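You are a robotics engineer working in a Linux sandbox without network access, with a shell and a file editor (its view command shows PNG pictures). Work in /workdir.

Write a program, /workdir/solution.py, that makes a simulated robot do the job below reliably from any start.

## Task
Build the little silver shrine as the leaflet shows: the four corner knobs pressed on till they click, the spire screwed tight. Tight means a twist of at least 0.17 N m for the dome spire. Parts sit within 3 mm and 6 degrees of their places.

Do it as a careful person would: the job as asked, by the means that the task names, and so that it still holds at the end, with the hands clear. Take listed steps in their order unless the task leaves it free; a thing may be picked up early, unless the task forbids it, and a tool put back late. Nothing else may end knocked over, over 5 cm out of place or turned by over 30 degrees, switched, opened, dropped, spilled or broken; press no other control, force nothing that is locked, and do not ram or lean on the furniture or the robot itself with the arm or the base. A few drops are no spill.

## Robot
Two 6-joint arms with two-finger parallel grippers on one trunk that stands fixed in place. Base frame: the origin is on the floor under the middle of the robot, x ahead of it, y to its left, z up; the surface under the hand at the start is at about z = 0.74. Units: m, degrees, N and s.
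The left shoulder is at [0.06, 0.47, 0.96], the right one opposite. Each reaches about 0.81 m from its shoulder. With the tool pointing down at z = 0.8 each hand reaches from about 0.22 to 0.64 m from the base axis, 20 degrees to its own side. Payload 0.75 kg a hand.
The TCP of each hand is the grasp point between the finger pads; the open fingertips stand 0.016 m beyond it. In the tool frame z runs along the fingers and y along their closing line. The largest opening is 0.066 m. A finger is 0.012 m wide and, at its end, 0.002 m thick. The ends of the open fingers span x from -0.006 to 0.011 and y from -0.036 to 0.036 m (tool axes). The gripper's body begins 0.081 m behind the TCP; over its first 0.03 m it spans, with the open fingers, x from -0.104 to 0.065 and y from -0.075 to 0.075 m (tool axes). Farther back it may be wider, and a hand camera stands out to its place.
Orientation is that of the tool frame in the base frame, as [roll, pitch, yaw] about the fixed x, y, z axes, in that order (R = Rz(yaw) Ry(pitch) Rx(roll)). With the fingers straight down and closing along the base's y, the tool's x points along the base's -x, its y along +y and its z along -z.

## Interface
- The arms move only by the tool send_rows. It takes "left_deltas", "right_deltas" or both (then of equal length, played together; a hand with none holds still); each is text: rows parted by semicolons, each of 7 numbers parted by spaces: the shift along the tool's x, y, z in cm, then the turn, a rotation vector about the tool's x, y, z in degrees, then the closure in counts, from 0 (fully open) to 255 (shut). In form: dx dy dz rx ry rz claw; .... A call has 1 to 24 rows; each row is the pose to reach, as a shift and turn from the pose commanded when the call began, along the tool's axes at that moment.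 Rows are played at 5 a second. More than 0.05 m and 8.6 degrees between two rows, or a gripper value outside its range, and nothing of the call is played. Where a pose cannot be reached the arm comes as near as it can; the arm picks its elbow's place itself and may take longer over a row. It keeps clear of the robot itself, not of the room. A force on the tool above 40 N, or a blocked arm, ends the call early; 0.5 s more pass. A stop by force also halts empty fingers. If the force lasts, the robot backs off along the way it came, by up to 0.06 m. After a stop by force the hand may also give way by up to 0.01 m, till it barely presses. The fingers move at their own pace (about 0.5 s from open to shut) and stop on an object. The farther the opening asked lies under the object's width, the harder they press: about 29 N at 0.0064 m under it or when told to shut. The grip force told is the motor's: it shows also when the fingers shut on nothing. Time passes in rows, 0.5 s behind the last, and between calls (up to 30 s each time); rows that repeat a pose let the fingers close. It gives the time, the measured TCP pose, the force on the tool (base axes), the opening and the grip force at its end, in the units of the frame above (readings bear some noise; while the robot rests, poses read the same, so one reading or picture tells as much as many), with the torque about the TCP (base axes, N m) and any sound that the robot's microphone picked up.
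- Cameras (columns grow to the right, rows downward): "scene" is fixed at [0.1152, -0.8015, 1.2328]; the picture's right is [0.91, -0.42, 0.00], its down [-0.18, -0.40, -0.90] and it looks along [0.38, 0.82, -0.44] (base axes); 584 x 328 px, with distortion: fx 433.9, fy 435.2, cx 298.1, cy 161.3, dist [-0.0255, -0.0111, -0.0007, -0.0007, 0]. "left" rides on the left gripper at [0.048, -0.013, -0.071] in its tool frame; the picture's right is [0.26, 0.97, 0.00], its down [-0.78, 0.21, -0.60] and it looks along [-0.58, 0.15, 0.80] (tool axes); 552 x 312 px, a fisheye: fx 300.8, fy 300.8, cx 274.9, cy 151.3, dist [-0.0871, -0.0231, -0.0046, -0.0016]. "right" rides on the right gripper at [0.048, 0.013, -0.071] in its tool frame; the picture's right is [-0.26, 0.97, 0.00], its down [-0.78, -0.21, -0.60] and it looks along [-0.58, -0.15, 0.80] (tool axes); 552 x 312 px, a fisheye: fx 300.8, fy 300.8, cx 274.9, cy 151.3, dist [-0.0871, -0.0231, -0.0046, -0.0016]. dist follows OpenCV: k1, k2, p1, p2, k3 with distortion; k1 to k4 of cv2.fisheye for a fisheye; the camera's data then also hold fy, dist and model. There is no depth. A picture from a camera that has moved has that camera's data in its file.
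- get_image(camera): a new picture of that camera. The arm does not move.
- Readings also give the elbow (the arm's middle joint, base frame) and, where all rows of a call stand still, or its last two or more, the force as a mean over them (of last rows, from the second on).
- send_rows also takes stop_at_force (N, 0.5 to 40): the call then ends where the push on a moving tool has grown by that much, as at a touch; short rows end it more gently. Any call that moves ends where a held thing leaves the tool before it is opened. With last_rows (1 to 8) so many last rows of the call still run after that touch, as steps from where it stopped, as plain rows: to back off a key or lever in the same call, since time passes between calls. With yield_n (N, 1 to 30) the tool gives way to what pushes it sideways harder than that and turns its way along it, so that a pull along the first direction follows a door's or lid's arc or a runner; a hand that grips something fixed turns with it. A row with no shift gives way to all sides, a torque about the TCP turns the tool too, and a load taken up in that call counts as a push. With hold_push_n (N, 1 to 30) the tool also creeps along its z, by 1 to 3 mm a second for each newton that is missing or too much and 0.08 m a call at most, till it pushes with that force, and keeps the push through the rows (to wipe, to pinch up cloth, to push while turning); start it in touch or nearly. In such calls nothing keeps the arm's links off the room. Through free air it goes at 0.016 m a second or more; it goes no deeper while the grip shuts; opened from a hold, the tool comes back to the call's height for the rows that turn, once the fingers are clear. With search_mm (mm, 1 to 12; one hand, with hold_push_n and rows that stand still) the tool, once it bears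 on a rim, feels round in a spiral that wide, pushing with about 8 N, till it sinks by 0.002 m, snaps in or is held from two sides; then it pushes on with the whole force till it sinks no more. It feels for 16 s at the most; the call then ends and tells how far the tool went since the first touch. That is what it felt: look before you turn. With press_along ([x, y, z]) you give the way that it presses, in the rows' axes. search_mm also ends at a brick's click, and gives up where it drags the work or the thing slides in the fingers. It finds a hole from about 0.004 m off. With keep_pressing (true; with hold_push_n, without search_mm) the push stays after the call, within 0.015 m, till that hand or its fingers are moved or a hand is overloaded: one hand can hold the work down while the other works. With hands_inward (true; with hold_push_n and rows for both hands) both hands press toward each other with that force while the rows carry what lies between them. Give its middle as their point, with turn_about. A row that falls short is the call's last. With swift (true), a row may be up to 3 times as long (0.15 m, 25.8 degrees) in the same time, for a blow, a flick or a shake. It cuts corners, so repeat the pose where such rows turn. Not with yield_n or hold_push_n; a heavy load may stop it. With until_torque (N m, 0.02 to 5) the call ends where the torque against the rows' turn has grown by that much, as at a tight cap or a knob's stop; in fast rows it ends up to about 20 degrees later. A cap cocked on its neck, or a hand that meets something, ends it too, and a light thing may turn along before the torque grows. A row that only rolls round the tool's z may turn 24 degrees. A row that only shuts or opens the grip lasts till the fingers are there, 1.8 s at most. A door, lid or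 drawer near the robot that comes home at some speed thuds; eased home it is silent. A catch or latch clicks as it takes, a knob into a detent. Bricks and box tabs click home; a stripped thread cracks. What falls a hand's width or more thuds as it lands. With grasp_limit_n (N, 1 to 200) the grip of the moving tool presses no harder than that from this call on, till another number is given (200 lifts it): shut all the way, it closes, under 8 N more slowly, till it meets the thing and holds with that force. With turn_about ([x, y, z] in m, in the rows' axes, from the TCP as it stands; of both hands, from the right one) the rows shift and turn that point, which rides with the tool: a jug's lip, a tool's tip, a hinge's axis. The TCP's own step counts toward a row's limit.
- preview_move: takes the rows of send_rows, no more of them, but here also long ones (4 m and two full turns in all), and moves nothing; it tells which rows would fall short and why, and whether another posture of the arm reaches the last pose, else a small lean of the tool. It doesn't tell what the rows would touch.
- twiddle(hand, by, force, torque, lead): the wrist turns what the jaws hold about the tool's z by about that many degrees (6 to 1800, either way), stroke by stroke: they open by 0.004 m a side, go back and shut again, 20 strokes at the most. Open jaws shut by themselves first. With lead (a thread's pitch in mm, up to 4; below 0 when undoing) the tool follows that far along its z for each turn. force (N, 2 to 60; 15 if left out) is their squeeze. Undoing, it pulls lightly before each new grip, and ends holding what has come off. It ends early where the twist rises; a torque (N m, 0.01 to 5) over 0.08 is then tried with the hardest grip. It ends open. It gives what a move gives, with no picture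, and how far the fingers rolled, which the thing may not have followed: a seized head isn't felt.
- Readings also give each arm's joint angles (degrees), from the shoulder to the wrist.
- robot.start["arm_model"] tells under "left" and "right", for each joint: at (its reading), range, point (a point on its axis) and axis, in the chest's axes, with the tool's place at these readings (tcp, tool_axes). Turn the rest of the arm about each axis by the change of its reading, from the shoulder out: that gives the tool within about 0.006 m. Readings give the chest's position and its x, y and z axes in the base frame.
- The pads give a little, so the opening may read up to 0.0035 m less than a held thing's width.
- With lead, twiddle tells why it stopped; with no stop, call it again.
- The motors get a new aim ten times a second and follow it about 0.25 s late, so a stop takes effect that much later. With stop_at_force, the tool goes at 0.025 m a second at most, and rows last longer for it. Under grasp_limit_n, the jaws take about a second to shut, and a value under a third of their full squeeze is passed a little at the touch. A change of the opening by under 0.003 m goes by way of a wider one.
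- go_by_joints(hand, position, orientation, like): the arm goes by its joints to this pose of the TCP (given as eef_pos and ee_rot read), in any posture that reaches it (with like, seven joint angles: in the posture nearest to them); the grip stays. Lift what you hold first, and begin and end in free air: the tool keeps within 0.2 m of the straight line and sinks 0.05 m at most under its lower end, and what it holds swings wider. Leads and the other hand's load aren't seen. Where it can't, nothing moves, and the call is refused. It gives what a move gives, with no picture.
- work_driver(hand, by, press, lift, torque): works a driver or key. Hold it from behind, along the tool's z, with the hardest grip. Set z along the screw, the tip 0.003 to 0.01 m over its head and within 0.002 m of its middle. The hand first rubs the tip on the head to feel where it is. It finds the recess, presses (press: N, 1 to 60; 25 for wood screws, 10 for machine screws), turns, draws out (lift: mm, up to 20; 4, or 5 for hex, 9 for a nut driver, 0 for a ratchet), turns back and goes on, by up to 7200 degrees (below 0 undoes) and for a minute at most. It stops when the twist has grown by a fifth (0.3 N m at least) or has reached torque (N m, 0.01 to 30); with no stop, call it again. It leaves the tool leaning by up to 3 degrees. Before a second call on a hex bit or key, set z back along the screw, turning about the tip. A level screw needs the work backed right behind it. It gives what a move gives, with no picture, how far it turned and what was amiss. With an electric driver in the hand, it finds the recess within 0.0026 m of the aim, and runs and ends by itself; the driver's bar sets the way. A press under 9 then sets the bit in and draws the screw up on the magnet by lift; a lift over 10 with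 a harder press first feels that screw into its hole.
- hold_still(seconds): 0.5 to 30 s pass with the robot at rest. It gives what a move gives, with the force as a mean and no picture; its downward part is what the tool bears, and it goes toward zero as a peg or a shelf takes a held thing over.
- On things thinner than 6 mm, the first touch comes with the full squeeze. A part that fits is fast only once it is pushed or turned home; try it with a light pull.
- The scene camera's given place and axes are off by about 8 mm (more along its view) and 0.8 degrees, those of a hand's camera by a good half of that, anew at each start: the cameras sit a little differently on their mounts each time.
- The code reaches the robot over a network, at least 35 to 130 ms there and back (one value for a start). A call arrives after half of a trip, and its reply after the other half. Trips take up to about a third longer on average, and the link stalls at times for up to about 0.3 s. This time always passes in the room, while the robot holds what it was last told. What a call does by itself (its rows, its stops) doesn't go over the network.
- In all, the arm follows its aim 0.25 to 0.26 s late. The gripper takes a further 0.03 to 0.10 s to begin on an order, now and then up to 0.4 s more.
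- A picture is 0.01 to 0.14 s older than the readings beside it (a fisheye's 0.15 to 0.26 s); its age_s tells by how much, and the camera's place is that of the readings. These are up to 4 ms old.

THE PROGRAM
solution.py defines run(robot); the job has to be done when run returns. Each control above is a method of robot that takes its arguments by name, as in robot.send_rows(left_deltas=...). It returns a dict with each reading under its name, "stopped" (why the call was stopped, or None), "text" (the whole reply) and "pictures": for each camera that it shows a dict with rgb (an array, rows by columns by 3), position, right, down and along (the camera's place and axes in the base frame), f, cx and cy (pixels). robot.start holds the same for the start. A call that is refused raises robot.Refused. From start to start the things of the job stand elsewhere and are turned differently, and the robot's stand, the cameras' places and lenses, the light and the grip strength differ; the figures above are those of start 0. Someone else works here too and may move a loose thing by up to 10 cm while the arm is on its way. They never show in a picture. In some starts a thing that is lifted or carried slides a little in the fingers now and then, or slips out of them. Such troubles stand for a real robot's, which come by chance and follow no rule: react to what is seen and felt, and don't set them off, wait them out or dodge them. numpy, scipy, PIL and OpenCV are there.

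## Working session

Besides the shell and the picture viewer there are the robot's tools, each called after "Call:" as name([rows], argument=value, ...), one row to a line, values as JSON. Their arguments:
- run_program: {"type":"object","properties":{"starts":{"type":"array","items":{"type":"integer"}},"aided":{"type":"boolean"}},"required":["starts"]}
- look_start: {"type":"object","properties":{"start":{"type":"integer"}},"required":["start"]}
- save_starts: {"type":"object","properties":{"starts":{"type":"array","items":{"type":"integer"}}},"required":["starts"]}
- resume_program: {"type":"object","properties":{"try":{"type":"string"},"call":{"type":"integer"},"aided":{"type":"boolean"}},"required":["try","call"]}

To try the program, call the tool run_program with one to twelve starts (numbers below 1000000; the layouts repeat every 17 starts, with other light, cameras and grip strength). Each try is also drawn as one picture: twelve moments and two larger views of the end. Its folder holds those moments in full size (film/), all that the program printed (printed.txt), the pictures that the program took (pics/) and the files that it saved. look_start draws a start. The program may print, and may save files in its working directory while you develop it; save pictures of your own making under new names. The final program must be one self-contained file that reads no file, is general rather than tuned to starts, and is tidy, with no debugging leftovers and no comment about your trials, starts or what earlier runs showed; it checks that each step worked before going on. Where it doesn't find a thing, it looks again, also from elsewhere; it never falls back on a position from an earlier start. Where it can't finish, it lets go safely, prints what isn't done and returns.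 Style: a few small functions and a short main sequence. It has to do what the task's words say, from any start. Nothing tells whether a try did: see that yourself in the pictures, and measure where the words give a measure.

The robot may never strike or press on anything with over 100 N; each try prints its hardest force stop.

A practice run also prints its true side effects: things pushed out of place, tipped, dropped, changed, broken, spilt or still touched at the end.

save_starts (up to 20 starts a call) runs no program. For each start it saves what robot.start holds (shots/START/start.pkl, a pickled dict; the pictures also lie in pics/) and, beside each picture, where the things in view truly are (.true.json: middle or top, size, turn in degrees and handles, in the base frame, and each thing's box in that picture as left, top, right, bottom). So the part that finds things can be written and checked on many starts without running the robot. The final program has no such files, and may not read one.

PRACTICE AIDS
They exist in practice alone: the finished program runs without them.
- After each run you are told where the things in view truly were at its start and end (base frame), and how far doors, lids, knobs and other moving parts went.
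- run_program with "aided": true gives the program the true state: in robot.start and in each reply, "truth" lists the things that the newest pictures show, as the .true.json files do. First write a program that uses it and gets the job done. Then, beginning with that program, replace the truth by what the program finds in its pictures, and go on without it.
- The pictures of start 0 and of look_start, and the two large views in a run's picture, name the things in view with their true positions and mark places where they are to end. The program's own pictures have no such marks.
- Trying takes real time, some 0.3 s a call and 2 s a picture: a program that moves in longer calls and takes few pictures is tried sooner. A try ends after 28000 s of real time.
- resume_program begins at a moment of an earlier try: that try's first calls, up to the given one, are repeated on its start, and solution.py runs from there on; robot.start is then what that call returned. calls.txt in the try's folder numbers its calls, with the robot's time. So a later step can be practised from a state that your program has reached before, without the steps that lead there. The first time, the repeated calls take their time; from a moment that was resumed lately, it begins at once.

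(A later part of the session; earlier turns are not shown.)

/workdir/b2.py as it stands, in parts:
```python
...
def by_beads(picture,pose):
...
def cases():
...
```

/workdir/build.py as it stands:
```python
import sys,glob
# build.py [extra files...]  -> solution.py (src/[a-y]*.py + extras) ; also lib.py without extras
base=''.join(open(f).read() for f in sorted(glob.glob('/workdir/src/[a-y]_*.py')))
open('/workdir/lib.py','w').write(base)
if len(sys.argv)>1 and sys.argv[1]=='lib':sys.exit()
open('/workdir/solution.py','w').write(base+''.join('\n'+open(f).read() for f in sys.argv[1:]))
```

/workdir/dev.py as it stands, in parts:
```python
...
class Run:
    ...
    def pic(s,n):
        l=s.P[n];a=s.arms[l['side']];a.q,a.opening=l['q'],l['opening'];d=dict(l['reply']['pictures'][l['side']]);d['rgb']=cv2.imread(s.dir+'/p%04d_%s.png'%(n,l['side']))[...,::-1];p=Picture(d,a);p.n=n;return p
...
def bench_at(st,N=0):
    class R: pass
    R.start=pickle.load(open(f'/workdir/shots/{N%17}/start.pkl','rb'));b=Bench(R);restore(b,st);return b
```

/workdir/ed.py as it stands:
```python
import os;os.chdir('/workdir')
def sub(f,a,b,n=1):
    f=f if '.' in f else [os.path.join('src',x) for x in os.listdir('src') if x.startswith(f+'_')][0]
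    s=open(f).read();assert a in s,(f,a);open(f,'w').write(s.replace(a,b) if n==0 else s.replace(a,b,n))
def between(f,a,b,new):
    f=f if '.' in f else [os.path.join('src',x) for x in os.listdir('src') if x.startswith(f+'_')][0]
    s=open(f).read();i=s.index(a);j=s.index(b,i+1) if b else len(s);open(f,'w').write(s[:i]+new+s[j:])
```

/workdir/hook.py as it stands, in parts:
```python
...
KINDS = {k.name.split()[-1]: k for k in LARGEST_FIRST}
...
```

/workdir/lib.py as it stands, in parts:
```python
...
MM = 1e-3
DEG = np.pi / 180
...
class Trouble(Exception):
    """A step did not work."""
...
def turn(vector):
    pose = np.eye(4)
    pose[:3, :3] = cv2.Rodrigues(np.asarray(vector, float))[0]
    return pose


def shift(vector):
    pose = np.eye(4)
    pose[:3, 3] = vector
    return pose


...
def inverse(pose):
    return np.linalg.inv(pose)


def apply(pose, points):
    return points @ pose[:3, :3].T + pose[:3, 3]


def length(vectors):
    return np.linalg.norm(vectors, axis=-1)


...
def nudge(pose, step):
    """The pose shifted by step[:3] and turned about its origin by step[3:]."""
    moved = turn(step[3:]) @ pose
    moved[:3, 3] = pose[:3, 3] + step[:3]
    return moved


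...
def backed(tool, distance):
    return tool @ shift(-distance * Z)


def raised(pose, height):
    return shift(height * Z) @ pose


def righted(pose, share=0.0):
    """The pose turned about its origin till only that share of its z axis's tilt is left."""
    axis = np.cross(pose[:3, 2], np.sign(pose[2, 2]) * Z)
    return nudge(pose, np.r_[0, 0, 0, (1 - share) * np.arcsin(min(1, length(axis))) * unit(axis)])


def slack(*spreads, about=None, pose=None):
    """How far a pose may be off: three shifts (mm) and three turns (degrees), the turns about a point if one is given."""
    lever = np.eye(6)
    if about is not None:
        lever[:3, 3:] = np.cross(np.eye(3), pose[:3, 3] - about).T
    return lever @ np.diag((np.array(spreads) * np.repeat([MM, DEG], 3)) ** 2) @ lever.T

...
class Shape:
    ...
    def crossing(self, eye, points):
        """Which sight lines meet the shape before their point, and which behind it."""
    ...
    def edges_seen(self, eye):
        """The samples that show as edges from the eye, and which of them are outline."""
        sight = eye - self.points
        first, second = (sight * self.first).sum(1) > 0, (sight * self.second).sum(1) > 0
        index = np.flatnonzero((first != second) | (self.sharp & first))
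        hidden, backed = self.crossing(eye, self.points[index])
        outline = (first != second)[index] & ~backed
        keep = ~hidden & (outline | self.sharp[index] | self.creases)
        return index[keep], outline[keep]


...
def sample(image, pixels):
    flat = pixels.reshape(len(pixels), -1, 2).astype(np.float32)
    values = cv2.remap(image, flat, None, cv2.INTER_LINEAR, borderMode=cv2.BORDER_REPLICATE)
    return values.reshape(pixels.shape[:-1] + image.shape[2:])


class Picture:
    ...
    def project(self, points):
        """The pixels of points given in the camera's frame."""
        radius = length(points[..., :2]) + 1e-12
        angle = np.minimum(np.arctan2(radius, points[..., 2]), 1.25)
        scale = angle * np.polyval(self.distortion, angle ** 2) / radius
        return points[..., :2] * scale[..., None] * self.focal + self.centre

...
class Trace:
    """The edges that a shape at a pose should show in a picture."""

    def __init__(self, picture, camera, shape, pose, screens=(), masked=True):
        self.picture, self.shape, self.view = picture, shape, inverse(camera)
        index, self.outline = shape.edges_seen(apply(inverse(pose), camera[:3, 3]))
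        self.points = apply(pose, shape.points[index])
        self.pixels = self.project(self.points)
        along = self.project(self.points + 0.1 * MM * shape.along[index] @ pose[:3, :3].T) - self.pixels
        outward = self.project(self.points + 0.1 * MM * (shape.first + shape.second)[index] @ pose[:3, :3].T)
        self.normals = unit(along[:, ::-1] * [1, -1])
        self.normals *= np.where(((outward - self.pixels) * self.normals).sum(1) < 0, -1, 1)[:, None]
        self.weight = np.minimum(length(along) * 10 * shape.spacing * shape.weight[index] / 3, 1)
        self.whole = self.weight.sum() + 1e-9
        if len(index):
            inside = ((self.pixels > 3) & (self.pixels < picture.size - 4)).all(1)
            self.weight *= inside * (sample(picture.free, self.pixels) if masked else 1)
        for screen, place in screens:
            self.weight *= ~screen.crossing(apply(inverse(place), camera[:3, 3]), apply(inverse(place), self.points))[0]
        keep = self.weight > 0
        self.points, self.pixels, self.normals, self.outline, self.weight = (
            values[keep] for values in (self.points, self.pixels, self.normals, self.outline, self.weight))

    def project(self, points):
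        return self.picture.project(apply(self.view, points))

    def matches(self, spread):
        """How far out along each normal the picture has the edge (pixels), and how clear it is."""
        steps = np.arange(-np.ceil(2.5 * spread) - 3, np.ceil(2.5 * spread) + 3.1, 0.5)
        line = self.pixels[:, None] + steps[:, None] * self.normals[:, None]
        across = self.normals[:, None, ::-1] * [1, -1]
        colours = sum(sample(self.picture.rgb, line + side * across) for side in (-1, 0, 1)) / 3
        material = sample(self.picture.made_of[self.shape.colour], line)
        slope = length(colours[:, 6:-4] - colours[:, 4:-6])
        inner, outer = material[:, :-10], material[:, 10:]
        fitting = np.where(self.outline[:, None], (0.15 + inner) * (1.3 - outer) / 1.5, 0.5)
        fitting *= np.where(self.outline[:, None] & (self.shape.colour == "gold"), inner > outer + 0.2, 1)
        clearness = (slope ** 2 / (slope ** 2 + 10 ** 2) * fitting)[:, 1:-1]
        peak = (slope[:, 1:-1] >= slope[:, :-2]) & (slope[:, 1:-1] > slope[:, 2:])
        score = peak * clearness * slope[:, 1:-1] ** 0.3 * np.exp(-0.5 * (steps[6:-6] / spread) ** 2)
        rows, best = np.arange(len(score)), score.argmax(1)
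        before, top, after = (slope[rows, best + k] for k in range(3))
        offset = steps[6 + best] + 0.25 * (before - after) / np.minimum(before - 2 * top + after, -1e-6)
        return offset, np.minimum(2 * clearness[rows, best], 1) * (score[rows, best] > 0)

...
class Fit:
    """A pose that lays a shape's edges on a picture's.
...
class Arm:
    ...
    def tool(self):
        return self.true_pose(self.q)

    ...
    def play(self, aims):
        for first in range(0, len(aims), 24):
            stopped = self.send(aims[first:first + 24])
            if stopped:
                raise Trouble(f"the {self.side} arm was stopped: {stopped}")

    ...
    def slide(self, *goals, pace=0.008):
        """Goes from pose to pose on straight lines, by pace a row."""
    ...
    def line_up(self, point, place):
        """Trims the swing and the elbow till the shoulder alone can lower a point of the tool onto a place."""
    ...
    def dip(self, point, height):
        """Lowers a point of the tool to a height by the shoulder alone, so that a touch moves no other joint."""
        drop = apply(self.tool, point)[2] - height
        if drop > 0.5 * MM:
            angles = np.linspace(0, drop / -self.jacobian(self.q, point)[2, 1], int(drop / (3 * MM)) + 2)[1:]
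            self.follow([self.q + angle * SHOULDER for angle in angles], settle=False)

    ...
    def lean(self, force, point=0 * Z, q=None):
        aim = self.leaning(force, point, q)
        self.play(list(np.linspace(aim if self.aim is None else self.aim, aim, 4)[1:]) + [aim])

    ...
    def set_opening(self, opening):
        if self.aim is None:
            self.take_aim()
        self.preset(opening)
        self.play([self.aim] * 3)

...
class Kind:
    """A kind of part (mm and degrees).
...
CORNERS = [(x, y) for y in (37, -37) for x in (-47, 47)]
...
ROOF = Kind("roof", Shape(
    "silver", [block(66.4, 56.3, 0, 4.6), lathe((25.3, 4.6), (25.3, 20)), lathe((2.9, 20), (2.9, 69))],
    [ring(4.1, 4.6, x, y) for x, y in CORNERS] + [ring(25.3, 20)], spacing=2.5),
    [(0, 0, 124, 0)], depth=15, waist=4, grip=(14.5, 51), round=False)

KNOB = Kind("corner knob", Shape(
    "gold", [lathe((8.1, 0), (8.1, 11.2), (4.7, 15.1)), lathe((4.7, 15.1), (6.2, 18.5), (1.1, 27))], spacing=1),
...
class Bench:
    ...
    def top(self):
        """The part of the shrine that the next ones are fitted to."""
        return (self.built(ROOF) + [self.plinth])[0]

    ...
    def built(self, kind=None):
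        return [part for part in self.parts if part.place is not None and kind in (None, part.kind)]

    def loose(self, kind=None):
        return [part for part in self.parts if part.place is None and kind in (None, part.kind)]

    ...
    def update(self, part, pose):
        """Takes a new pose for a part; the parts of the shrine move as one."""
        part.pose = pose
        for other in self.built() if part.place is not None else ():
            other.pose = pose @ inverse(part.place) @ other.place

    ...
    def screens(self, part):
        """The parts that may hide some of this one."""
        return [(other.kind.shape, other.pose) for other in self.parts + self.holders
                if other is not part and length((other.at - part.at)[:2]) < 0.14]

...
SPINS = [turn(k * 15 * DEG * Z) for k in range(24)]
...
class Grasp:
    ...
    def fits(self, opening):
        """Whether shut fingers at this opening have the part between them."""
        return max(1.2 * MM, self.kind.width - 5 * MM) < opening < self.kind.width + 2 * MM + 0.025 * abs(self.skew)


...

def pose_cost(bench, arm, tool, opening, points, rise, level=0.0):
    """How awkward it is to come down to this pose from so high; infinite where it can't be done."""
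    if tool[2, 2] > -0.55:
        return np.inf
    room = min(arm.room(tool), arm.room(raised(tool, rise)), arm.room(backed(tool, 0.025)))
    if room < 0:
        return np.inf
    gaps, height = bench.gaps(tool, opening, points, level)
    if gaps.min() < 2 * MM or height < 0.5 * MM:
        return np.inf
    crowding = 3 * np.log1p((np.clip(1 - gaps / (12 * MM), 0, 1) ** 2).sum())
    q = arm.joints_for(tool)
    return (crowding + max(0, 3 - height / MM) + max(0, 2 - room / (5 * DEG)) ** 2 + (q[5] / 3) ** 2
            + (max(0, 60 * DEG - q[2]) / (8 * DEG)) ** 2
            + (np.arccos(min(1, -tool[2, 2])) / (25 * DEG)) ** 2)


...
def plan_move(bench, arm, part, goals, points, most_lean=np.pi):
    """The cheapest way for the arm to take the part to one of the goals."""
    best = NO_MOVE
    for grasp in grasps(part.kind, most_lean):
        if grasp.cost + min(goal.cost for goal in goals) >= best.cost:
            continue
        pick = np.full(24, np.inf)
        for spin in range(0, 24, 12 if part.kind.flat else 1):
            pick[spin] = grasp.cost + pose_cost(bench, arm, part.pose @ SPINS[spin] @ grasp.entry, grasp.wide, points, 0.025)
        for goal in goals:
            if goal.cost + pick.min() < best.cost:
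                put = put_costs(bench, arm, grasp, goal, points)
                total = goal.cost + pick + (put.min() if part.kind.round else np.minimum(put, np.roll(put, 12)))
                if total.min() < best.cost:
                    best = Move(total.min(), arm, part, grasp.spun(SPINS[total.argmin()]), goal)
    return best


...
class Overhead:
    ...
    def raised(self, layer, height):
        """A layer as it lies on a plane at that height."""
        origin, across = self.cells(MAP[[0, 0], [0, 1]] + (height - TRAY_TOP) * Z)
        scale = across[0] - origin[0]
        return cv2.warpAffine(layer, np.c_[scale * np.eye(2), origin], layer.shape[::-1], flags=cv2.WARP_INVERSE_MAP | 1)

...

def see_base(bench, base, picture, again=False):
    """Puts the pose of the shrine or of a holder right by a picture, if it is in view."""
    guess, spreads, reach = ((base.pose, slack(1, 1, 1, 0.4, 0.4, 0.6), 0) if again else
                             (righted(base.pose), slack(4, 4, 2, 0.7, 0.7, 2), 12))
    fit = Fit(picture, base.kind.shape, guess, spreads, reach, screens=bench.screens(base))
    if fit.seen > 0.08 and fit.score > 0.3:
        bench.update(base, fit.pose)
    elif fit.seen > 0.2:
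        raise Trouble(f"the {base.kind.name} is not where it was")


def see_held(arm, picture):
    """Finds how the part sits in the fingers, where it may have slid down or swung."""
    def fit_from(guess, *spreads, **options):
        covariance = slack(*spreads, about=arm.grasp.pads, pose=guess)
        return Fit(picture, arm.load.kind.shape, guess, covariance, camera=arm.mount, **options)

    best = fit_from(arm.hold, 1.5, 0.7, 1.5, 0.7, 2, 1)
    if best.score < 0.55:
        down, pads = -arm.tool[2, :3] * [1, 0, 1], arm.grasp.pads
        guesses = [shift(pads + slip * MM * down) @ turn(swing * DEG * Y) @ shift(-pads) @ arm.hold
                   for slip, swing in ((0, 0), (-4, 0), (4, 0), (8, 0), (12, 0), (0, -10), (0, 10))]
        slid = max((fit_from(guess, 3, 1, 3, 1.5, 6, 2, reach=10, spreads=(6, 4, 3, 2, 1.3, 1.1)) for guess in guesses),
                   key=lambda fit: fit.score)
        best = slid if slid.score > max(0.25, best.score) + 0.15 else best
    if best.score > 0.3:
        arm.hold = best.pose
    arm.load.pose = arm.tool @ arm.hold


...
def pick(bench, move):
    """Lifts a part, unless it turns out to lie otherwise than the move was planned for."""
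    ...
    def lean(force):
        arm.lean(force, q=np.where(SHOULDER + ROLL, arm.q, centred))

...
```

```bash
cd /workdir; export OMP_NUM_THREADS=1; cat > e1.py <<'EOF'
from ed import *
# 1 roof by beads
sub('e','KNOB = Kind(','''BEADS = np.array([[x, y, 5] for x in np.linspace(-63.8, 63.8, 31) for y in np.linspace(-53.8, 53.8, 26)
                  if abs(x) > 63 or abs(y) > 53]) * MM

KNOB = Kind(''')
between('k','def see_base','def see_held','''def by_beads(picture, roof):
    """The roof's pose near a guess at which the gold beads round its edge lie on the picture's yellow spots."""
    logs = np.log(picture.rgb + 6)
    fine, coarse = (cv2.GaussianBlur(logs[..., 0] - logs[..., 2], (0, 0), blur) for blur in (1, 3))
    spots, view = (fine - coarse).clip(-0.1, 0.1) * picture.free, inverse(picture.pose)
    steps = np.stack(np.meshgrid(*[np.arange(-7, 7.1, 0.5)] * 2, 0), -1).reshape(-1, 1, 3)
    poses = [nudge(roof, np.r_[rise * MM * Z, yaw * DEG * Z]) for yaw in np.linspace(-1.5, 1.5, 5) for rise in (-2, 0, 2)]
    scores = np.array([sample(spots, picture.project(apply(view, apply(pose, BEADS) + steps * MM))).sum(1)
                       for pose in poses]) - 0.01 * length(steps[:, 0]) ** 2
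    pose, step = np.unravel_index(scores.argmax(), scores.shape)
    return shift(steps[step, 0] * MM) @ poses[pose]


def see_base(bench, base, picture, again=False):
    """Puts the pose of the shrine or of a holder right by a picture, if it is in view."""
    if base.kind is ROOF:
        start = dict(guess=by_beads(picture, righted(base.pose)), covariance=slack(1, 1, 2, 0.7, 0.7, 0.7), spreads=(2, 1.3, 1.1))
    elif again:
        start = dict(guess=base.pose, covariance=slack(1, 1, 1, 0.4, 0.4, 0.6))
    else:
        start = dict(guess=righted(base.pose), covariance=slack(4, 4, 2, 0.7, 0.7, 2), reach=12)
    fit = Fit(picture, base.kind.shape, screens=bench.screens(base), **start)
    if fit.seen > 0.08 and fit.score > 0.3:
        bench.update(base, fit.pose)
    elif fit.seen > 0.2:
        raise Trouble(f"the {base.kind.name} is not where it was")


''')
# 2 lenient
sub('c','''    """The edges that a shape at a pose should show in a picture."""

    def __init__(self, picture, camera, shape, pose, screens=(), masked=True):
        self.picture, self.shape, self.view = picture, shape, inverse(camera)
''','''    """The edges that a shape at a pose should show in a picture; where it is shaded, its own colour counts less."""

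    def __init__(self, picture, camera, shape, pose, screens=(), masked=True, shaded=False):
        self.picture, self.shape, self.view, self.shaded = picture, shape, inverse(camera), shaded
''')
sub('c','''        fitting = np.where(self.outline[:, None], (0.15 + inner) * (1.3 - outer) / 1.5, 0.5)
        fitting *= np.where(self.outline[:, None] & (self.shape.colour == "gold"), inner > outer + 0.2, 1)
''','''        own = 0.65 + 0.5 * inner if self.shaded else (0.15 + inner) * ((inner > outer + 0.2) | (self.shape.colour != "gold"))
        fitting = np.where(self.outline[:, None], own * (1.3 - outer) / 1.5, 0.5)
''')
# 7 strain
sub('h','''def pose_cost(bench, arm, tool, opening, points, rise, level=0.0):
    """How awkward it is to come down to this pose from so high; infinite where it can't be done."""''','''def pose_cost(bench, arm, tool, opening, points, rise, level=0.0, strain=1):
    """How awkward it is to come down to this pose from so high, with that strain on a stretched arm; may be infinite."""''')
sub('h','+ (max(0, 60 * DEG - q[2]) / (8 * DEG)) ** 2\n            + (np','+ strain * (max(0, 60 * DEG - q[2]) / (8 * DEG)) ** 2 + (np')
sub('h','''            pick[spin] = grasp.cost + pose_cost(bench, arm, part.pose @ SPINS[spin] @ grasp.entry, grasp.wide, points, 0.025)
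''','''            pick[spin] = grasp.cost + pose_cost(bench, arm, part.pose @ SPINS[spin] @ grasp.entry, grasp.wide, points,
                                                0.025, strain=8 if part.kind is ROOF else 1)
''')
EOF
python3 e1.py; python3 build.py lib
cat > b4.py <<'EOF'
# roof fits in all non-knob pictures: new see_base against the old one and the truth
from dev import *
import sys
for d in sorted(glob.glob('runs/016_*')):
    R=Run(d[5:]);st=None;out=[]
    for l in R.L:
        if l['call']=='tag' and 'state' in l:st=l['state'];lab=l.get('label')
        if l['call']=='tag' and l['name']=='fit' and l['kind']=='roof' and l['who']=='see_base':
            p=R.pic(l['pic']);b=bench_at(st)
            if not b.built(ROOF):
                r=b.loose(ROOF)[0];r.place=ROOF.places[0]
            T=[t for t in R.P[l['pic']]['reply'].get('truth',[]) if t['name'].endswith('roof')]
            if not T:continue
            c=np.array(T[0]['centre'])-.0345*Z
            b.update(b.top,shift((c-l['guess'][:3,3])*[1,1,0])@l['guess']) if length((c-l['guess'][:3,3])[:2])>.005 else b.update(b.top,l['guess'])
            g=b.top.pose;t0=time.time()
            f=Fit(p,ROOF.shape,by_beads(p,righted(g)),slack(1,1,2,.7,.7,.7),spreads=(2,1.3,1.1),screens=b.screens(b.top))
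            out.append((lab.split()[-1],l['pic'],length(p.pose[:3,3]-c),(l['pose'][:3,3]-c)/MM,l['score'],(f.pose[:3,3]-c)/MM,f.score,f.seen,time.time()-t0))
    if out:
        print(d[9:],'t %.2f'%np.mean([o[-1] for o in out]))
        for lab in ('roof','knob','dome','spire','screw'):
            O=[o for o in out if o[0]==lab]
            if O:
                A=np.array([o[3] for o in O]);B=np.array([o[5] for o in O])
                print('   %5s %2d old'%(lab,len(O)),A.mean(0).round(1),A.std(0).round(1),'%.2f'%min(o[4] for o in O),'new',B.mean(0).round(1),B.std(0).round(1),'min %.2f med %.2f seen %.2f'%(min(o[6] for o in O),np.median([o[6] for o in O]),min(o[7] for o in O)))
EOF
python3 b4.py
```

```text
start12 t 0.26
    roof  1 old [-3.6  3.7 -0.1] [0. 0. 0.] 0.62 new [-3.5  3.7 -0.1] [0. 0. 0.] min 0.60 med 0.60 seen 0.66
    knob 20 old [-4.6  1.6 -1.2] [1.3 2.6 0.7] 0.20 new [-3.9  3.2 -1.3] [1.1 0.6 1.3] min 0.45 med 0.57 seen 0.10
    dome  5 old [-3.6  2.9 -1. ] [0.9 0.6 0.4] 0.73 new [-2.8  2.5 -0.9] [1.4 0.5 0.3] min 0.32 med 0.55 seen 0.53
   spire  3 old [-4.4  1.6 -0.3] [0.6 0.7 0.3] 0.79 new [-4.4  1.4 -0.2] [0.6 0.8 0.1] min 0.60 med 0.66 seen 0.22
start14 t 0.26
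    roof  1 old [ 2.2 -0.7  0.6] [0. 0. 0.] 0.60 new [ 2.2 -0.7  0.5] [0. 0. 0.] min 0.60 med 0.60 seen 0.69
    knob 11 old [ 0.8  0.8 -0.2] [0.6 3.  0.7] 0.36 new [ 1.2 -1.1 -0.1] [0.7 0.8 0.5] min 0.47 med 0.57 seen 0.39
start15 t 0.26
    roof  1 old [-6.1  1.5  1.9] [0. 0. 0.] 0.66 new [-6.1  1.5  1.9] [0. 0. 0.] min 0.65 med 0.65 seen 0.68
    knob 14 old [-6.4  0.9  0.7] [1.1 1.  0.7] 0.49 new [-5.3  0.9  1. ] [3.  0.8 0.6] min 0.31 med 0.57 seen 0.32
    dome  5 old [-5.3  0.7  1.3] [0.4 0.2 0.5] 0.74 new [-4.1  1.   0.7] [1.6 0.4 0.8] min 0.29 med 0.54 seen 0.48
   spire  3 old [-5.2  0.5  1. ] [1.  0.1 0.1] 0.87 new [-4.8  0.5  0.9] [1.8 0.4 0.1] min 0.69 med 0.73 seen 0.23
start16 t 0.26
    roof  1 old [-1.7 -5.6 -0.6] [0. 0. 0.] 0.70 new [-1.7 -5.5 -0.6] [0. 0. 0.] min 0.70 med 0.70 seen 0.53
    knob 14 old [-1.7 -5.4 -0.7] [1.3 0.8 0.8] 0.42 new [-2.1 -5.3 -0.8] [0.8 0.8 0.9] min 0.41 med 0.56 seen 0.40
    dome  5 old [-1.6 -4.7  0.5] [0.5 0.5 1.1] 0.70 new [-1.6 -4.7  0.5] [0.5 0.5 1.1] min 0.37 med 0.52 seen 0.46
   spire  3 old [-1.5 -4.3 -0.4] [0.2 0.1 0.2] 0.96 new [-1.4 -4.4 -0.6] [0.2 0.1 0.1] min 0.70 med 0.70 seen 0.29
start2 t 0.26
    roof  1 old [ 0.5 -0.6  0.6] [0. 0. 0.] 0.80 new [ 0.5 -0.6  0.6] [0. 0. 0.] min 0.80 med 0.80 seen 0.62
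    knob 30 old [ 3.5 -1.7  0.1] [3.1 1.1 1.5] 0.29 new [ 0.7 -1.6 -0.5] [0.7 0.9 0.5] min 0.44 med 0.66 seen 0.26
start3 t 0.26
    roof  1 old [ 2.7 -0.5  0.3] [0. 0. 0.] 0.79 new [ 2.7 -0.6  0.3] [0. 0. 0.] min 0.79 med 0.79 seen 0.68
    knob 20 old [ 3.3 -0.7  0.1] [1.1 0.7 0.7] 0.42 new [ 2.7 -0.7  0. ] [0.6 0.6 0.4] min 0.54 med 0.61 seen 0.30
    dome  3 old [ 2.8 -0.7 -0.3] [0.3 0.3 0.1] 0.87 new [ 2.8 -0.8 -0.2] [0.3 0.3 0. ] min 0.44 med 0.46 seen 0.59
   spire  3 old [ 2.9 -0.5 -0.5] [0.2 0.2 0.4] 0.94 new [ 2.9 -0.5 -0.5] [0.2 0.2 0.5] min 0.78 med 0.79 seen 0.33
   screw  6 old [ 3.5 -2.4 -1.2] [2.1 2.4 1.2] 0.53 new [ 2.3 -0.8 -0.1] [0.3 1.1 0.6] min 0.54 med 0.58 seen 0.24
start5 t 0.26
    roof  1 old [ 2.6 -0.7  0.5] [0. 0. 0.] 0.83 new [ 2.7 -0.7  0.5] [0. 0. 0.] min 0.83 med 0.83 seen 0.59
    knob 16 old [ 2.  -0.3  0.2] [0.7 0.7 0.7] 0.57 new [ 2.3 -0.6  0.2] [0.5 0.6 0.4] min 0.52 med 0.59 seen 0.19
start6 t 0.29
    roof  1 old [ 9.8 -5.7  0.7] [0. 0. 0.] 0.50 new [ 1.2 -6.4 -3.2] [0. 0. 0.] min 0.22 med 0.22 seen 0.65
    knob 12 old [  9.4 -12.5   4.2] [1.3 4.2 1.7] 0.33 new [ 5.9 -2.1  2.9] [1.2 2.3 1.8] min 0.09 med 0.14 seen 0.46
start7 t 0.30
    roof  1 old [ 1.5 -2.9  0.8] [0. 0. 0.] 0.80 new [ 1.4 -2.9  0.8] [0. 0. 0.] min 0.80 med 0.80 seen 0.60
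    knob 11 old [ 0.9 -3.4  0.6] [0.6 1.2 0.3] 0.49 new [ 1.  -3.6  0.8] [0.5 0.7 0.3] min 0.47 med 0.56 seen 0.33
```

```bash
cd /workdir; export OMP_NUM_THREADS=1; cat > e2.py <<'EOF'
from ed import *
sub('k','def by_beads(picture, roof):','def by_beads(picture, roof, screens):')
sub('k','''    steps = np.stack(np.meshgrid(*[np.arange(-7''','''    beads = BEADS[~hidden(screens, picture.pose[:3, 3], apply(roof, BEADS))]
    if not len(beads):
        return roof
    steps = np.stack(np.meshgrid(*[np.arange(-7''')
sub('k','apply(pose, BEADS) + steps','apply(pose, beads) + steps')
sub('k','''    if base.kind is ROOF:
        start = dict(guess=by_beads(picture, righted(base.pose)), covariance=slack(1, 1, 2, 0.7, 0.7, 0.7), spreads=(2, 1.3, 1.1))
''','''    screens = bench.screens(base)
    if base.kind is ROOF:
        start = dict(guess=by_beads(picture, righted(base.pose), screens), covariance=slack(1, 1, 2, 0.7, 0.7, 0.7),
                     spreads=(2, 1.3, 1.1))
''')
sub('k','base.kind.shape, screens=bench.screens(base), **start','base.kind.shape, screens=screens, **start')
sub('c','''        for screen, place in screens:
            self.weight *= ~screen.crossing(apply(inverse(place), camera[:3, 3]), apply(inverse(place), self.points))[0]
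''','''        self.weight *= ~hidden(screens, camera[:3, 3], self.points)
''')
sub('b','''        hidden, backed = self.crossing(eye, self.points[index])
        outline = (first != second)[index] & ~backed
        keep = ~hidden & (outline | self.sharp[index] | self.creases)
        return index[keep], outline[keep]
''','''        before, behind = self.crossing(eye, self.points[index])
        outline = (first != second)[index] & ~behind
        keep = ~before & (outline | self.sharp[index] | self.creases)
        return index[keep], outline[keep]


def hidden(screens, eye, points):
    """Which points the screens, each a shape and its pose, hide from the eye."""
    return np.any([np.zeros(len(points), bool)] + [shape.crossing(apply(inverse(pose), eye), apply(inverse(pose), points))[0]
                                                   for shape, pose in screens], 0)
''')
sub('b4.py',"        if l['call']=='tag' and l['name']=='fit' and l['kind']=='roof' and l['who']=='see_base':","""        if l['call']=='tag' and l['name']=='fit' and l['who']=='fit_from' and length(l['pose'][:3,3])<.2 and l['pic']!=held[0]:held=l['pic'],l['kind'],l['guess']
        if l['call']=='tag' and l['name']=='fit' and l['kind']=='roof' and l['who']=='see_base':""")
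sub('b4.py',"st=None;out=[]","st=None;out=[];held=(0,)")
sub('b4.py',"f=Fit(p,ROOF.shape,by_beads(p,righted(g)),slack(1,1,2,.7,.7,.7),spreads=(2,1.3,1.1),screens=b.screens(b.top))","""sc=b.screens(b.top)+([(KINDS[held[1].split()[-1]].shape,p.arm.tool@held[2])] if held[0]==l['pic'] else [])
            f=Fit(p,ROOF.shape,by_beads(p,righted(g),sc),slack(1,1,2,.7,.7,.7),spreads=(2,1.3,1.1),screens=sc)""")
sub('b4.py',"                print('   %5s","""                for o in O:
                    if length((o[5]-np.median(B,0))[:2])>2.2:print('       odd',o[1],'dist %.2f'%o[2],o[3].round(1),'%.2f'%o[4],o[5].round(1),'%.2f %.2f'%o[6:8])
                if lab!='roof':print('   %5s""")
sub('b4.py',"    R=Run(d[5:])","    if d.endswith('t6'):continue\n    R=Run(d[5:])")
EOF
python3 e2.py; python3 build.py lib; python3 b4.py
```

```text
start12 t 0.38
       odd 490 dist 0.14 [-5.8 -4.1 -1.2] 0.20 [-1.4  4.6 -4.8] 0.86 0.05
    knob 20 old [-4.6  1.6 -1.2] [1.3 2.6 0.7] 0.20 new [-3.9  3.2 -1.3] [1.1 0.6 1.3] min 0.47 med 0.66 seen 0.05
       odd 686 dist 0.20 [-4.4  3.  -0.9] 0.92 [-0.1  1.9 -1.1] 0.80 0.18
    dome  5 old [-3.6  2.9 -1. ] [0.9 0.6 0.4] 0.73 new [-2.8  2.6 -0.9] [1.4 0.5 0.3] min 0.55 med 0.65 seen 0.18
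   spire  3 old [-4.4  1.6 -0.3] [0.6 0.7 0.3] 0.79 new [-4.5  1.5 -0.2] [0.6 0.7 0.1] min 0.71 med 0.79 seen 0.17
start14 t 0.41
       odd 352 dist 0.17 [-0.5 -2.6 -1.1] 0.69 [-0.5 -2.5 -1.1] 0.64 0.54
    knob 11 old [ 0.8  0.8 -0.2] [0.6 3.  0.7] 0.36 new [ 1.2 -1.1 -0.1] [0.7 0.8 0.5] min 0.50 med 0.58 seen 0.36
start15 t 0.29
       odd 451 dist 0.17 [-7.7 -0.5  0.5] 0.61 [4.9 2.5 0.8] 0.31 0.62
    knob 14 old [-6.4  0.9  0.7] [1.1 1.  0.7] 0.49 new [-5.3  1.   1. ] [3.  0.8 0.6] min 0.31 med 0.58 seen 0.29
       odd 551 dist 0.19 [-5.6  0.5  1.3] 0.88 [-1.4  1.5  0.4] 0.68 0.17
       odd 553 dist 0.17 [-5.8  0.6  1.1] 0.89 [2.8 2.5 1.1] 0.67 0.20
    dome  5 old [-5.3  0.7  1.3] [0.4 0.2 0.5] 0.74 new [-2.8  1.3  1.1] [3.2 0.7 0.5] min 0.54 med 0.62 seen 0.17
       odd 610 dist 0.19 [-4.5  0.6  1. ] 0.91 [-2.3  1.   0.9] 0.87 0.20
   spire  3 old [-5.2  0.5  1. ] [1.  0.1 0.1] 0.87 new [-4.9  0.5  0.9] [1.8 0.4 0.1] min 0.84 med 0.87 seen 0.18
start16 t 0.28
       odd 471 dist 0.15 [-4.1 -6.  -1.4] 0.42 [-4.2 -6.1 -1.4] 0.43 0.43
    knob 14 old [-1.7 -5.4 -0.7] [1.3 0.8 0.8] 0.42 new [-2.1 -5.3 -0.8] [0.8 0.8 0.9] min 0.43 med 0.55 seen 0.39
    dome  5 old [-1.6 -4.7  0.5] [0.5 0.5 1.1] 0.70 new [-1.6 -4.7  0.5] [0.5 0.5 1.1] min 0.52 med 0.62 seen 0.15
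   spire  3 old [-1.5 -4.3 -0.4] [0.2 0.1 0.2] 0.96 new [-1.4 -4.4 -0.6] [0.2 0.1 0.1] min 0.92 med 0.97 seen 0.20
start2 t 0.32
       odd 685 dist 0.18 [ 2.8 -0.   0.4] 0.59 [ 2.7 -0.1  0.4] 0.58 0.47
    knob 30 old [ 3.5 -1.7  0.1] [3.1 1.1 1.5] 0.29 new [ 0.7 -1.7 -0.4] [0.7 0.8 0.6] min 0.45 med 0.71 seen 0.22
start3 t 0.25
    knob 20 old [ 3.3 -0.7  0.1] [1.1 0.7 0.7] 0.42 new [ 2.8 -0.7 -0. ] [0.6 0.6 0.4] min 0.54 med 0.62 seen 0.27
    dome  3 old [ 2.8 -0.7 -0.3] [0.3 0.3 0.1] 0.87 new [ 2.8 -0.7 -0.3] [0.3 0.3 0.1] min 0.65 med 0.87 seen 0.27
   spire  3 old [ 2.9 -0.5 -0.5] [0.2 0.2 0.4] 0.94 new [ 2.9 -0.5 -0.5] [0.2 0.2 0.5] min 0.94 med 1.00 seen 0.27
   screw  6 old [ 3.5 -2.4 -1.2] [2.1 2.4 1.2] 0.53 new [ 2.3 -0.8 -0.1] [0.3 1.1 0.5] min 0.54 med 0.58 seen 0.24
start5 t 0.39
    knob 16 old [ 2.  -0.3  0.2] [0.7 0.7 0.7] 0.57 new [ 2.2 -0.6  0.2] [0.5 0.6 0.4] min 0.52 med 0.63 seen 0.14
start7 t 0.39
    knob 11 old [ 0.9 -3.4  0.6] [0.6 1.2 0.3] 0.49 new [ 1.  -3.6  0.8] [0.5 0.7 0.3] min 0.47 med 0.57 seen 0.33
```

```bash
cd /workdir; export OMP_NUM_THREADS=1; cat > b5.py <<'EOF'
from b2 import cases
from dev import *
E=[];S=[]
for R,name,l,hold,good,st in cases():
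    n=l['pic'];p=R.pic(n);T=R.P[n]['reply']['truth'];b=bench_at(st)
    roof=[t for t in T if t['name'].endswith('roof')];kn=max((t for t in T if 'knob' in t['name']),key=lambda t:t['centre'][2],default=None)
    if not roof or not kn or kn['centre'][2]<.905:continue
    TR=shift(roof[0]['centre'])@turn(roof[0]['yaw']*DEG*Z);true=min((np.array(kn['centre'])-apply(TR,np.array([x,y,-34.5])*MM) for x,y in CORNERS),key=length)
    K=apply(p.arm.tool@hold,.013*Z)
    def err(P):return length(((min((K-apply(P,np.array([x,y,0])*MM) for x,y in CORNERS),key=length)-true)/MM)[:2])
    b.update(b.top,good);sc=b.screens(b.top)+[(KNOB.shape,p.arm.tool@hold)];g=righted(good)
    f0=Fit(p,ROOF.shape,g,slack(4,4,2,.7,.7,2),12,screens=sc);f1=Fit(p,ROOF.shape,by_beads(p,g,sc),slack(1,1,2,.7,.7,.7),spreads=(2,1.3,1.1),screens=sc)
    E.append((err(f0.pose),err(f1.pose),f0.score,f1.score))
E=np.array(E);np.save('b5.npy',E);print(len(E))
for bias in (-1,0,.03,.06,.1,.15,1):
    e=np.where(E[:,2]>E[:,3]+bias,E[:,0],E[:,1]);print(bias,np.percentile(e,[50,75,90,97,100]))
print(E[(E[:,0]>2.5)&(E[:,2]>E[:,3])|(E[:,1]>2.3)])
EOF
python3 b5.py
```

```text
142
-1 [1.2  2.02 5.04 6.37 8.35]
0 [0.98 1.51 2.08 4.56 6.35]
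0.03 [1.   1.38 2.01 4.56 6.35]
0.06 [1.   1.36 1.88 3.65 6.35]
0.1 [0.98 1.35 1.87 2.62 6.35]
0.15 [0.98 1.35 1.87 2.62 5.25]
1 [0.98 1.35 1.87 2.62 5.25]
[[4.14 2.13 0.47 0.46]
 [4.2  2.33 0.49 0.44]
 [5.17 5.14 0.83 0.83]
 [5.25 5.25 0.62 0.6 ]
 [6.3  4.67 0.63 0.69]
 [6.35 5.11 0.65 0.51]
 [2.52 2.71 0.65 0.65]
 [3.93 0.51 0.74 0.66]
 [3.81 0.16 0.42 0.42]
 [6.09 1.36 0.39 0.34]]
```

```bash
cd /workdir; export OMP_NUM_THREADS=1; cat > e3.py <<'EOF'
from ed import *
between('k','def see_base','def lift','''def see_base(bench, base, picture, again=False):
    """Puts the pose of the shrine or of a holder right by a picture, if it is in view."""
    guess, spreads, reach = ((base.pose, slack(1, 1, 1, 0.4, 0.4, 0.6), 0) if again else
                             (righted(base.pose), slack(4, 4, 2, 0.7, 0.7, 2), 12))
    screens = bench.screens(base)
    fit = Fit(picture, base.kind.shape, guess, spreads, reach, screens=screens)
    if base.kind is ROOF and fit.score < 0.85:
        beaded = Fit(picture, ROOF.shape, by_beads(picture, righted(base.pose), screens), slack(1, 1, 2, 0.7, 0.7, 0.7),
                     spreads=(2, 1.3, 1.1), screens=screens)
        fit = beaded if beaded.score > fit.score - 0.1 else fit
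    if fit.seen > 0.08 and fit.score > 0.3:
        bench.update(base, fit.pose)
    elif fit.seen > 0.2:
        raise Trouble(f"the {base.kind.name} is not where it was")


def see_held(arm, picture):
    """Finds how the part sits in the fingers, where it may have slid down or swung; a plate shows too little of that."""
    def fit_from(guess, *spreads, **options):
        covariance = slack(*spreads, about=arm.grasp.pads, pose=guess)
        return Fit(picture, kind.shape, guess, covariance, camera=arm.mount, shaded=True, **options)

    kind = arm.load.kind
    best = fit_from(arm.hold, 1.5, 0.7, 1.5, 0.7, 2, 1)
    if best.score < 0.6 and not kind.flat:
        down, pads = -arm.tool[2, :3] * [1, 0, 1], arm.grasp.pads
        guesses = [shift(pads + slip * MM * down) @ turn(swing * DEG * Y) @ shift(-pads) @ arm.hold
                   for slip, swing in ((0, 0), (-4, 0), (4, 0), (8, 0), (12, 0), (0, -10), (0, 10))]
        slid = max((fit_from(guess, 3, 1, 3, 1.5, 6, 2, reach=10, spreads=(6, 4, 3, 2, 1.3, 1.1)) for guess in guesses),
                   key=lambda fit: fit.score)
        best = slid if slid.score > best.score + 0.15 else best
    if best.score > 0.45:
        arm.hold = best.pose
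    arm.load.pose = arm.tool @ arm.hold


def take_hold(arm, part, grasp):
    """Brings the open fingers down on both sides of a part, and shuts them."""
    goal = part.pose @ grasp.entry
    place = apply(goal, grasp.pads)
    arm.slide(backed(goal, 0.02), raised(goal, 0.008))
    arm.line_up(grasp.pads, place)
    for height in (4 * MM, 0):
        arm.dip(grasp.pads, place[2] + height)
        arm.play([arm.aim] * 3 * (height > 0))
    arm.lean(0)
    arm.set_opening(0)
    if not grasp.fits(arm.opening):
        raise Trouble(f"the fingers missed the {part.kind.name}")
    miss = apply(inverse(arm.tool) @ part.pose, grasp.point) - grasp.pads
    arm.load, arm.grasp, arm.hold = part, grasp, shift(miss * [1, 0, 1]) @ inverse(grasp.tool)


''')
EOF
python3 e3.py; python3 build.py lib; python3 b3.py seat pillar roof dome spire 2>&1 | tail -12 | cut -c1-1500; cat st5.py
```

```text
first 72
   now score [0.47 0.65 0.71 0.75] move [1.35 1.82 2.69 3.16]
   nogate score [0.47 0.65 0.71 0.75] move [1.35 1.82 2.69 3.16]
   outer score [0.47 0.65 0.71 0.75] move [1.35 1.82 2.69 3.16]
   plain score [0.47 0.65 0.71 0.75] move [1.35 1.82 2.69 3.16]
later 135
   now score [0.37 0.51 0.58 0.66] move [0.3  0.45 1.22 3.64]
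   nogate score [0.37 0.51 0.58 0.66] move [0.3  0.45 1.22 3.64]
   outer score [0.37 0.51 0.58 0.66] move [0.3  0.45 1.22 3.64]
   plain score [0.37 0.51 0.58 0.66] move [0.3  0.45 1.22 3.64]
12/193:0.61/1.5 12/196:0.58/0.2 12/198:0.53/0.3 12/222:0.63/0.2 12/224:0.50/0.5 12/226:0.46/0.4 12/255:0.37/0.2 12/257:0.50/0.2 12/283:0.61/1.8 12/285:0.38/0.3 12/287:0.36/0.1 12/317:0.57/0.1 12/319:0.58/0.1 12/660:0.50/1.9 12/686:0.47/0.3 12/688:0.48/0.3 12/728:0.22/0.8 12/731:0.34/3.5 12/733:0.92/4.9 14/192:0.44/0.8 14/194:0.46/0.6 14/220:0.56/0.5 14/222:0.57/0.5 14/248:0.50/0.1 14/250:0.47/0.2 14/276:0.53/0.1 14/278:0.56/0.2 14/310:0.57/0.2 14/312:0.57/0.1 15/86:0.61/1.1 15/266:0.63/3.6 15/268:0.55/3.5 15/296:0.61/2.7 15/298:0.58/2.7 15/325:0.54/0.3 15/327:0.51/0.3 15/376:0.53/0.2 15/378:0.52/0.2 15/408:0.62/0.2 15/548:0.61/0.9 15/551:0.63/0.1 15/553:0.59/0.1 15/612:0.63/0.2 16/78:0.61/1.4 16/80:0.60/0.3 16/82:0.62/0.3 16/242:0.61/0.7 16/245:0.45/0.4 16/247:0.44/0.8 16/273:0.64/1.0 16/275:0.54/0.2 16/277:0.48/0.3 16/307:0.40/0.2 16/309:0.35/0.2 16/335:0.53/0.1 16/337:0.45/0.2 16/367:0.62/0.9 16/439:0.63/0.2 16/586:0.61/1.8 16/589:0.52/0.6 16/591:0.51/0.3 2/203:0.32/2.8 2/206:0.31/1.2 2/208:0.21/2.6 2/240:0.53/0.1 2/242:0.47/0.3 2/267:0.49/0.3 2/269:0.56/0.3 2/291:0.58/0.1 2/293:0.61/0.2 2/325:0.59/0.2 2/327:0.58/0.2 3/65:0.63/1.4 3/194:0.55/0.5 3/219:0.46/0.2 3/221:0.43/0.3 3/244:0.55/0.3 3/246:0.48/0.2 3/274:0.60/0.2 3/276:0.56/0.2 3/306:0.61/0.4 3/622:0.43/1.8 3/625:0.52/0.4 3/627:0.52/0.5 4/71:0.65/0.3 5/66:0.65/2.5 5/69:0.71/1.2 5/71:0.64/1.2 5/183:0.38/2.9 5/186:0.17/0.5 5/188:0.18/0.6 5/220:0.63/0.4 5/248:0.63/0.4 5/250:0.56/0.2 5/277:0.49/0.1 5/279:0.45/0.2 6/87:0.6
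# per peck: gap/force sequence, for the given kinds
import sys,re,glob,numpy as np
for f in sorted(glob.glob('runs/%s_*/dev.txt'%sys.argv[1])):
    kind=None;seq=[]
    for l in open(f):
        m=re.search(r'== (?:\w+ )?(\w+) (right|left) (onto|down)',l)
        if m:kind=m.group(1)
        m=re.match(r'\[(\d+)\]\s+(start|dip|feel_down|lean) \[([^\]]*)\] \[([^\]]*)\] \[([^\]]*)\]',l)
        if m:
            if m.group(2)=='start':seq=[]
            else:
                v=np.array(m.group(3).split(),float);F=float(m.group(5).split()[2])
                seq.append(('|' if m.group(2)=='dip' else 'L' if m.group(2)=='lean' else '')+'%.1f/%.0f'%(v[2],F))
        m=re.match(r'\[(\d+)\]\s+sink (\w+)',l)
        if m and kind in sys.argv[2:]: print(f.split('start')[1][:-8]+'/'+m.group(1),kind[:3],' '.join(seq)[:150],'' if m.group(2)=='True' else 'FAIL')
```

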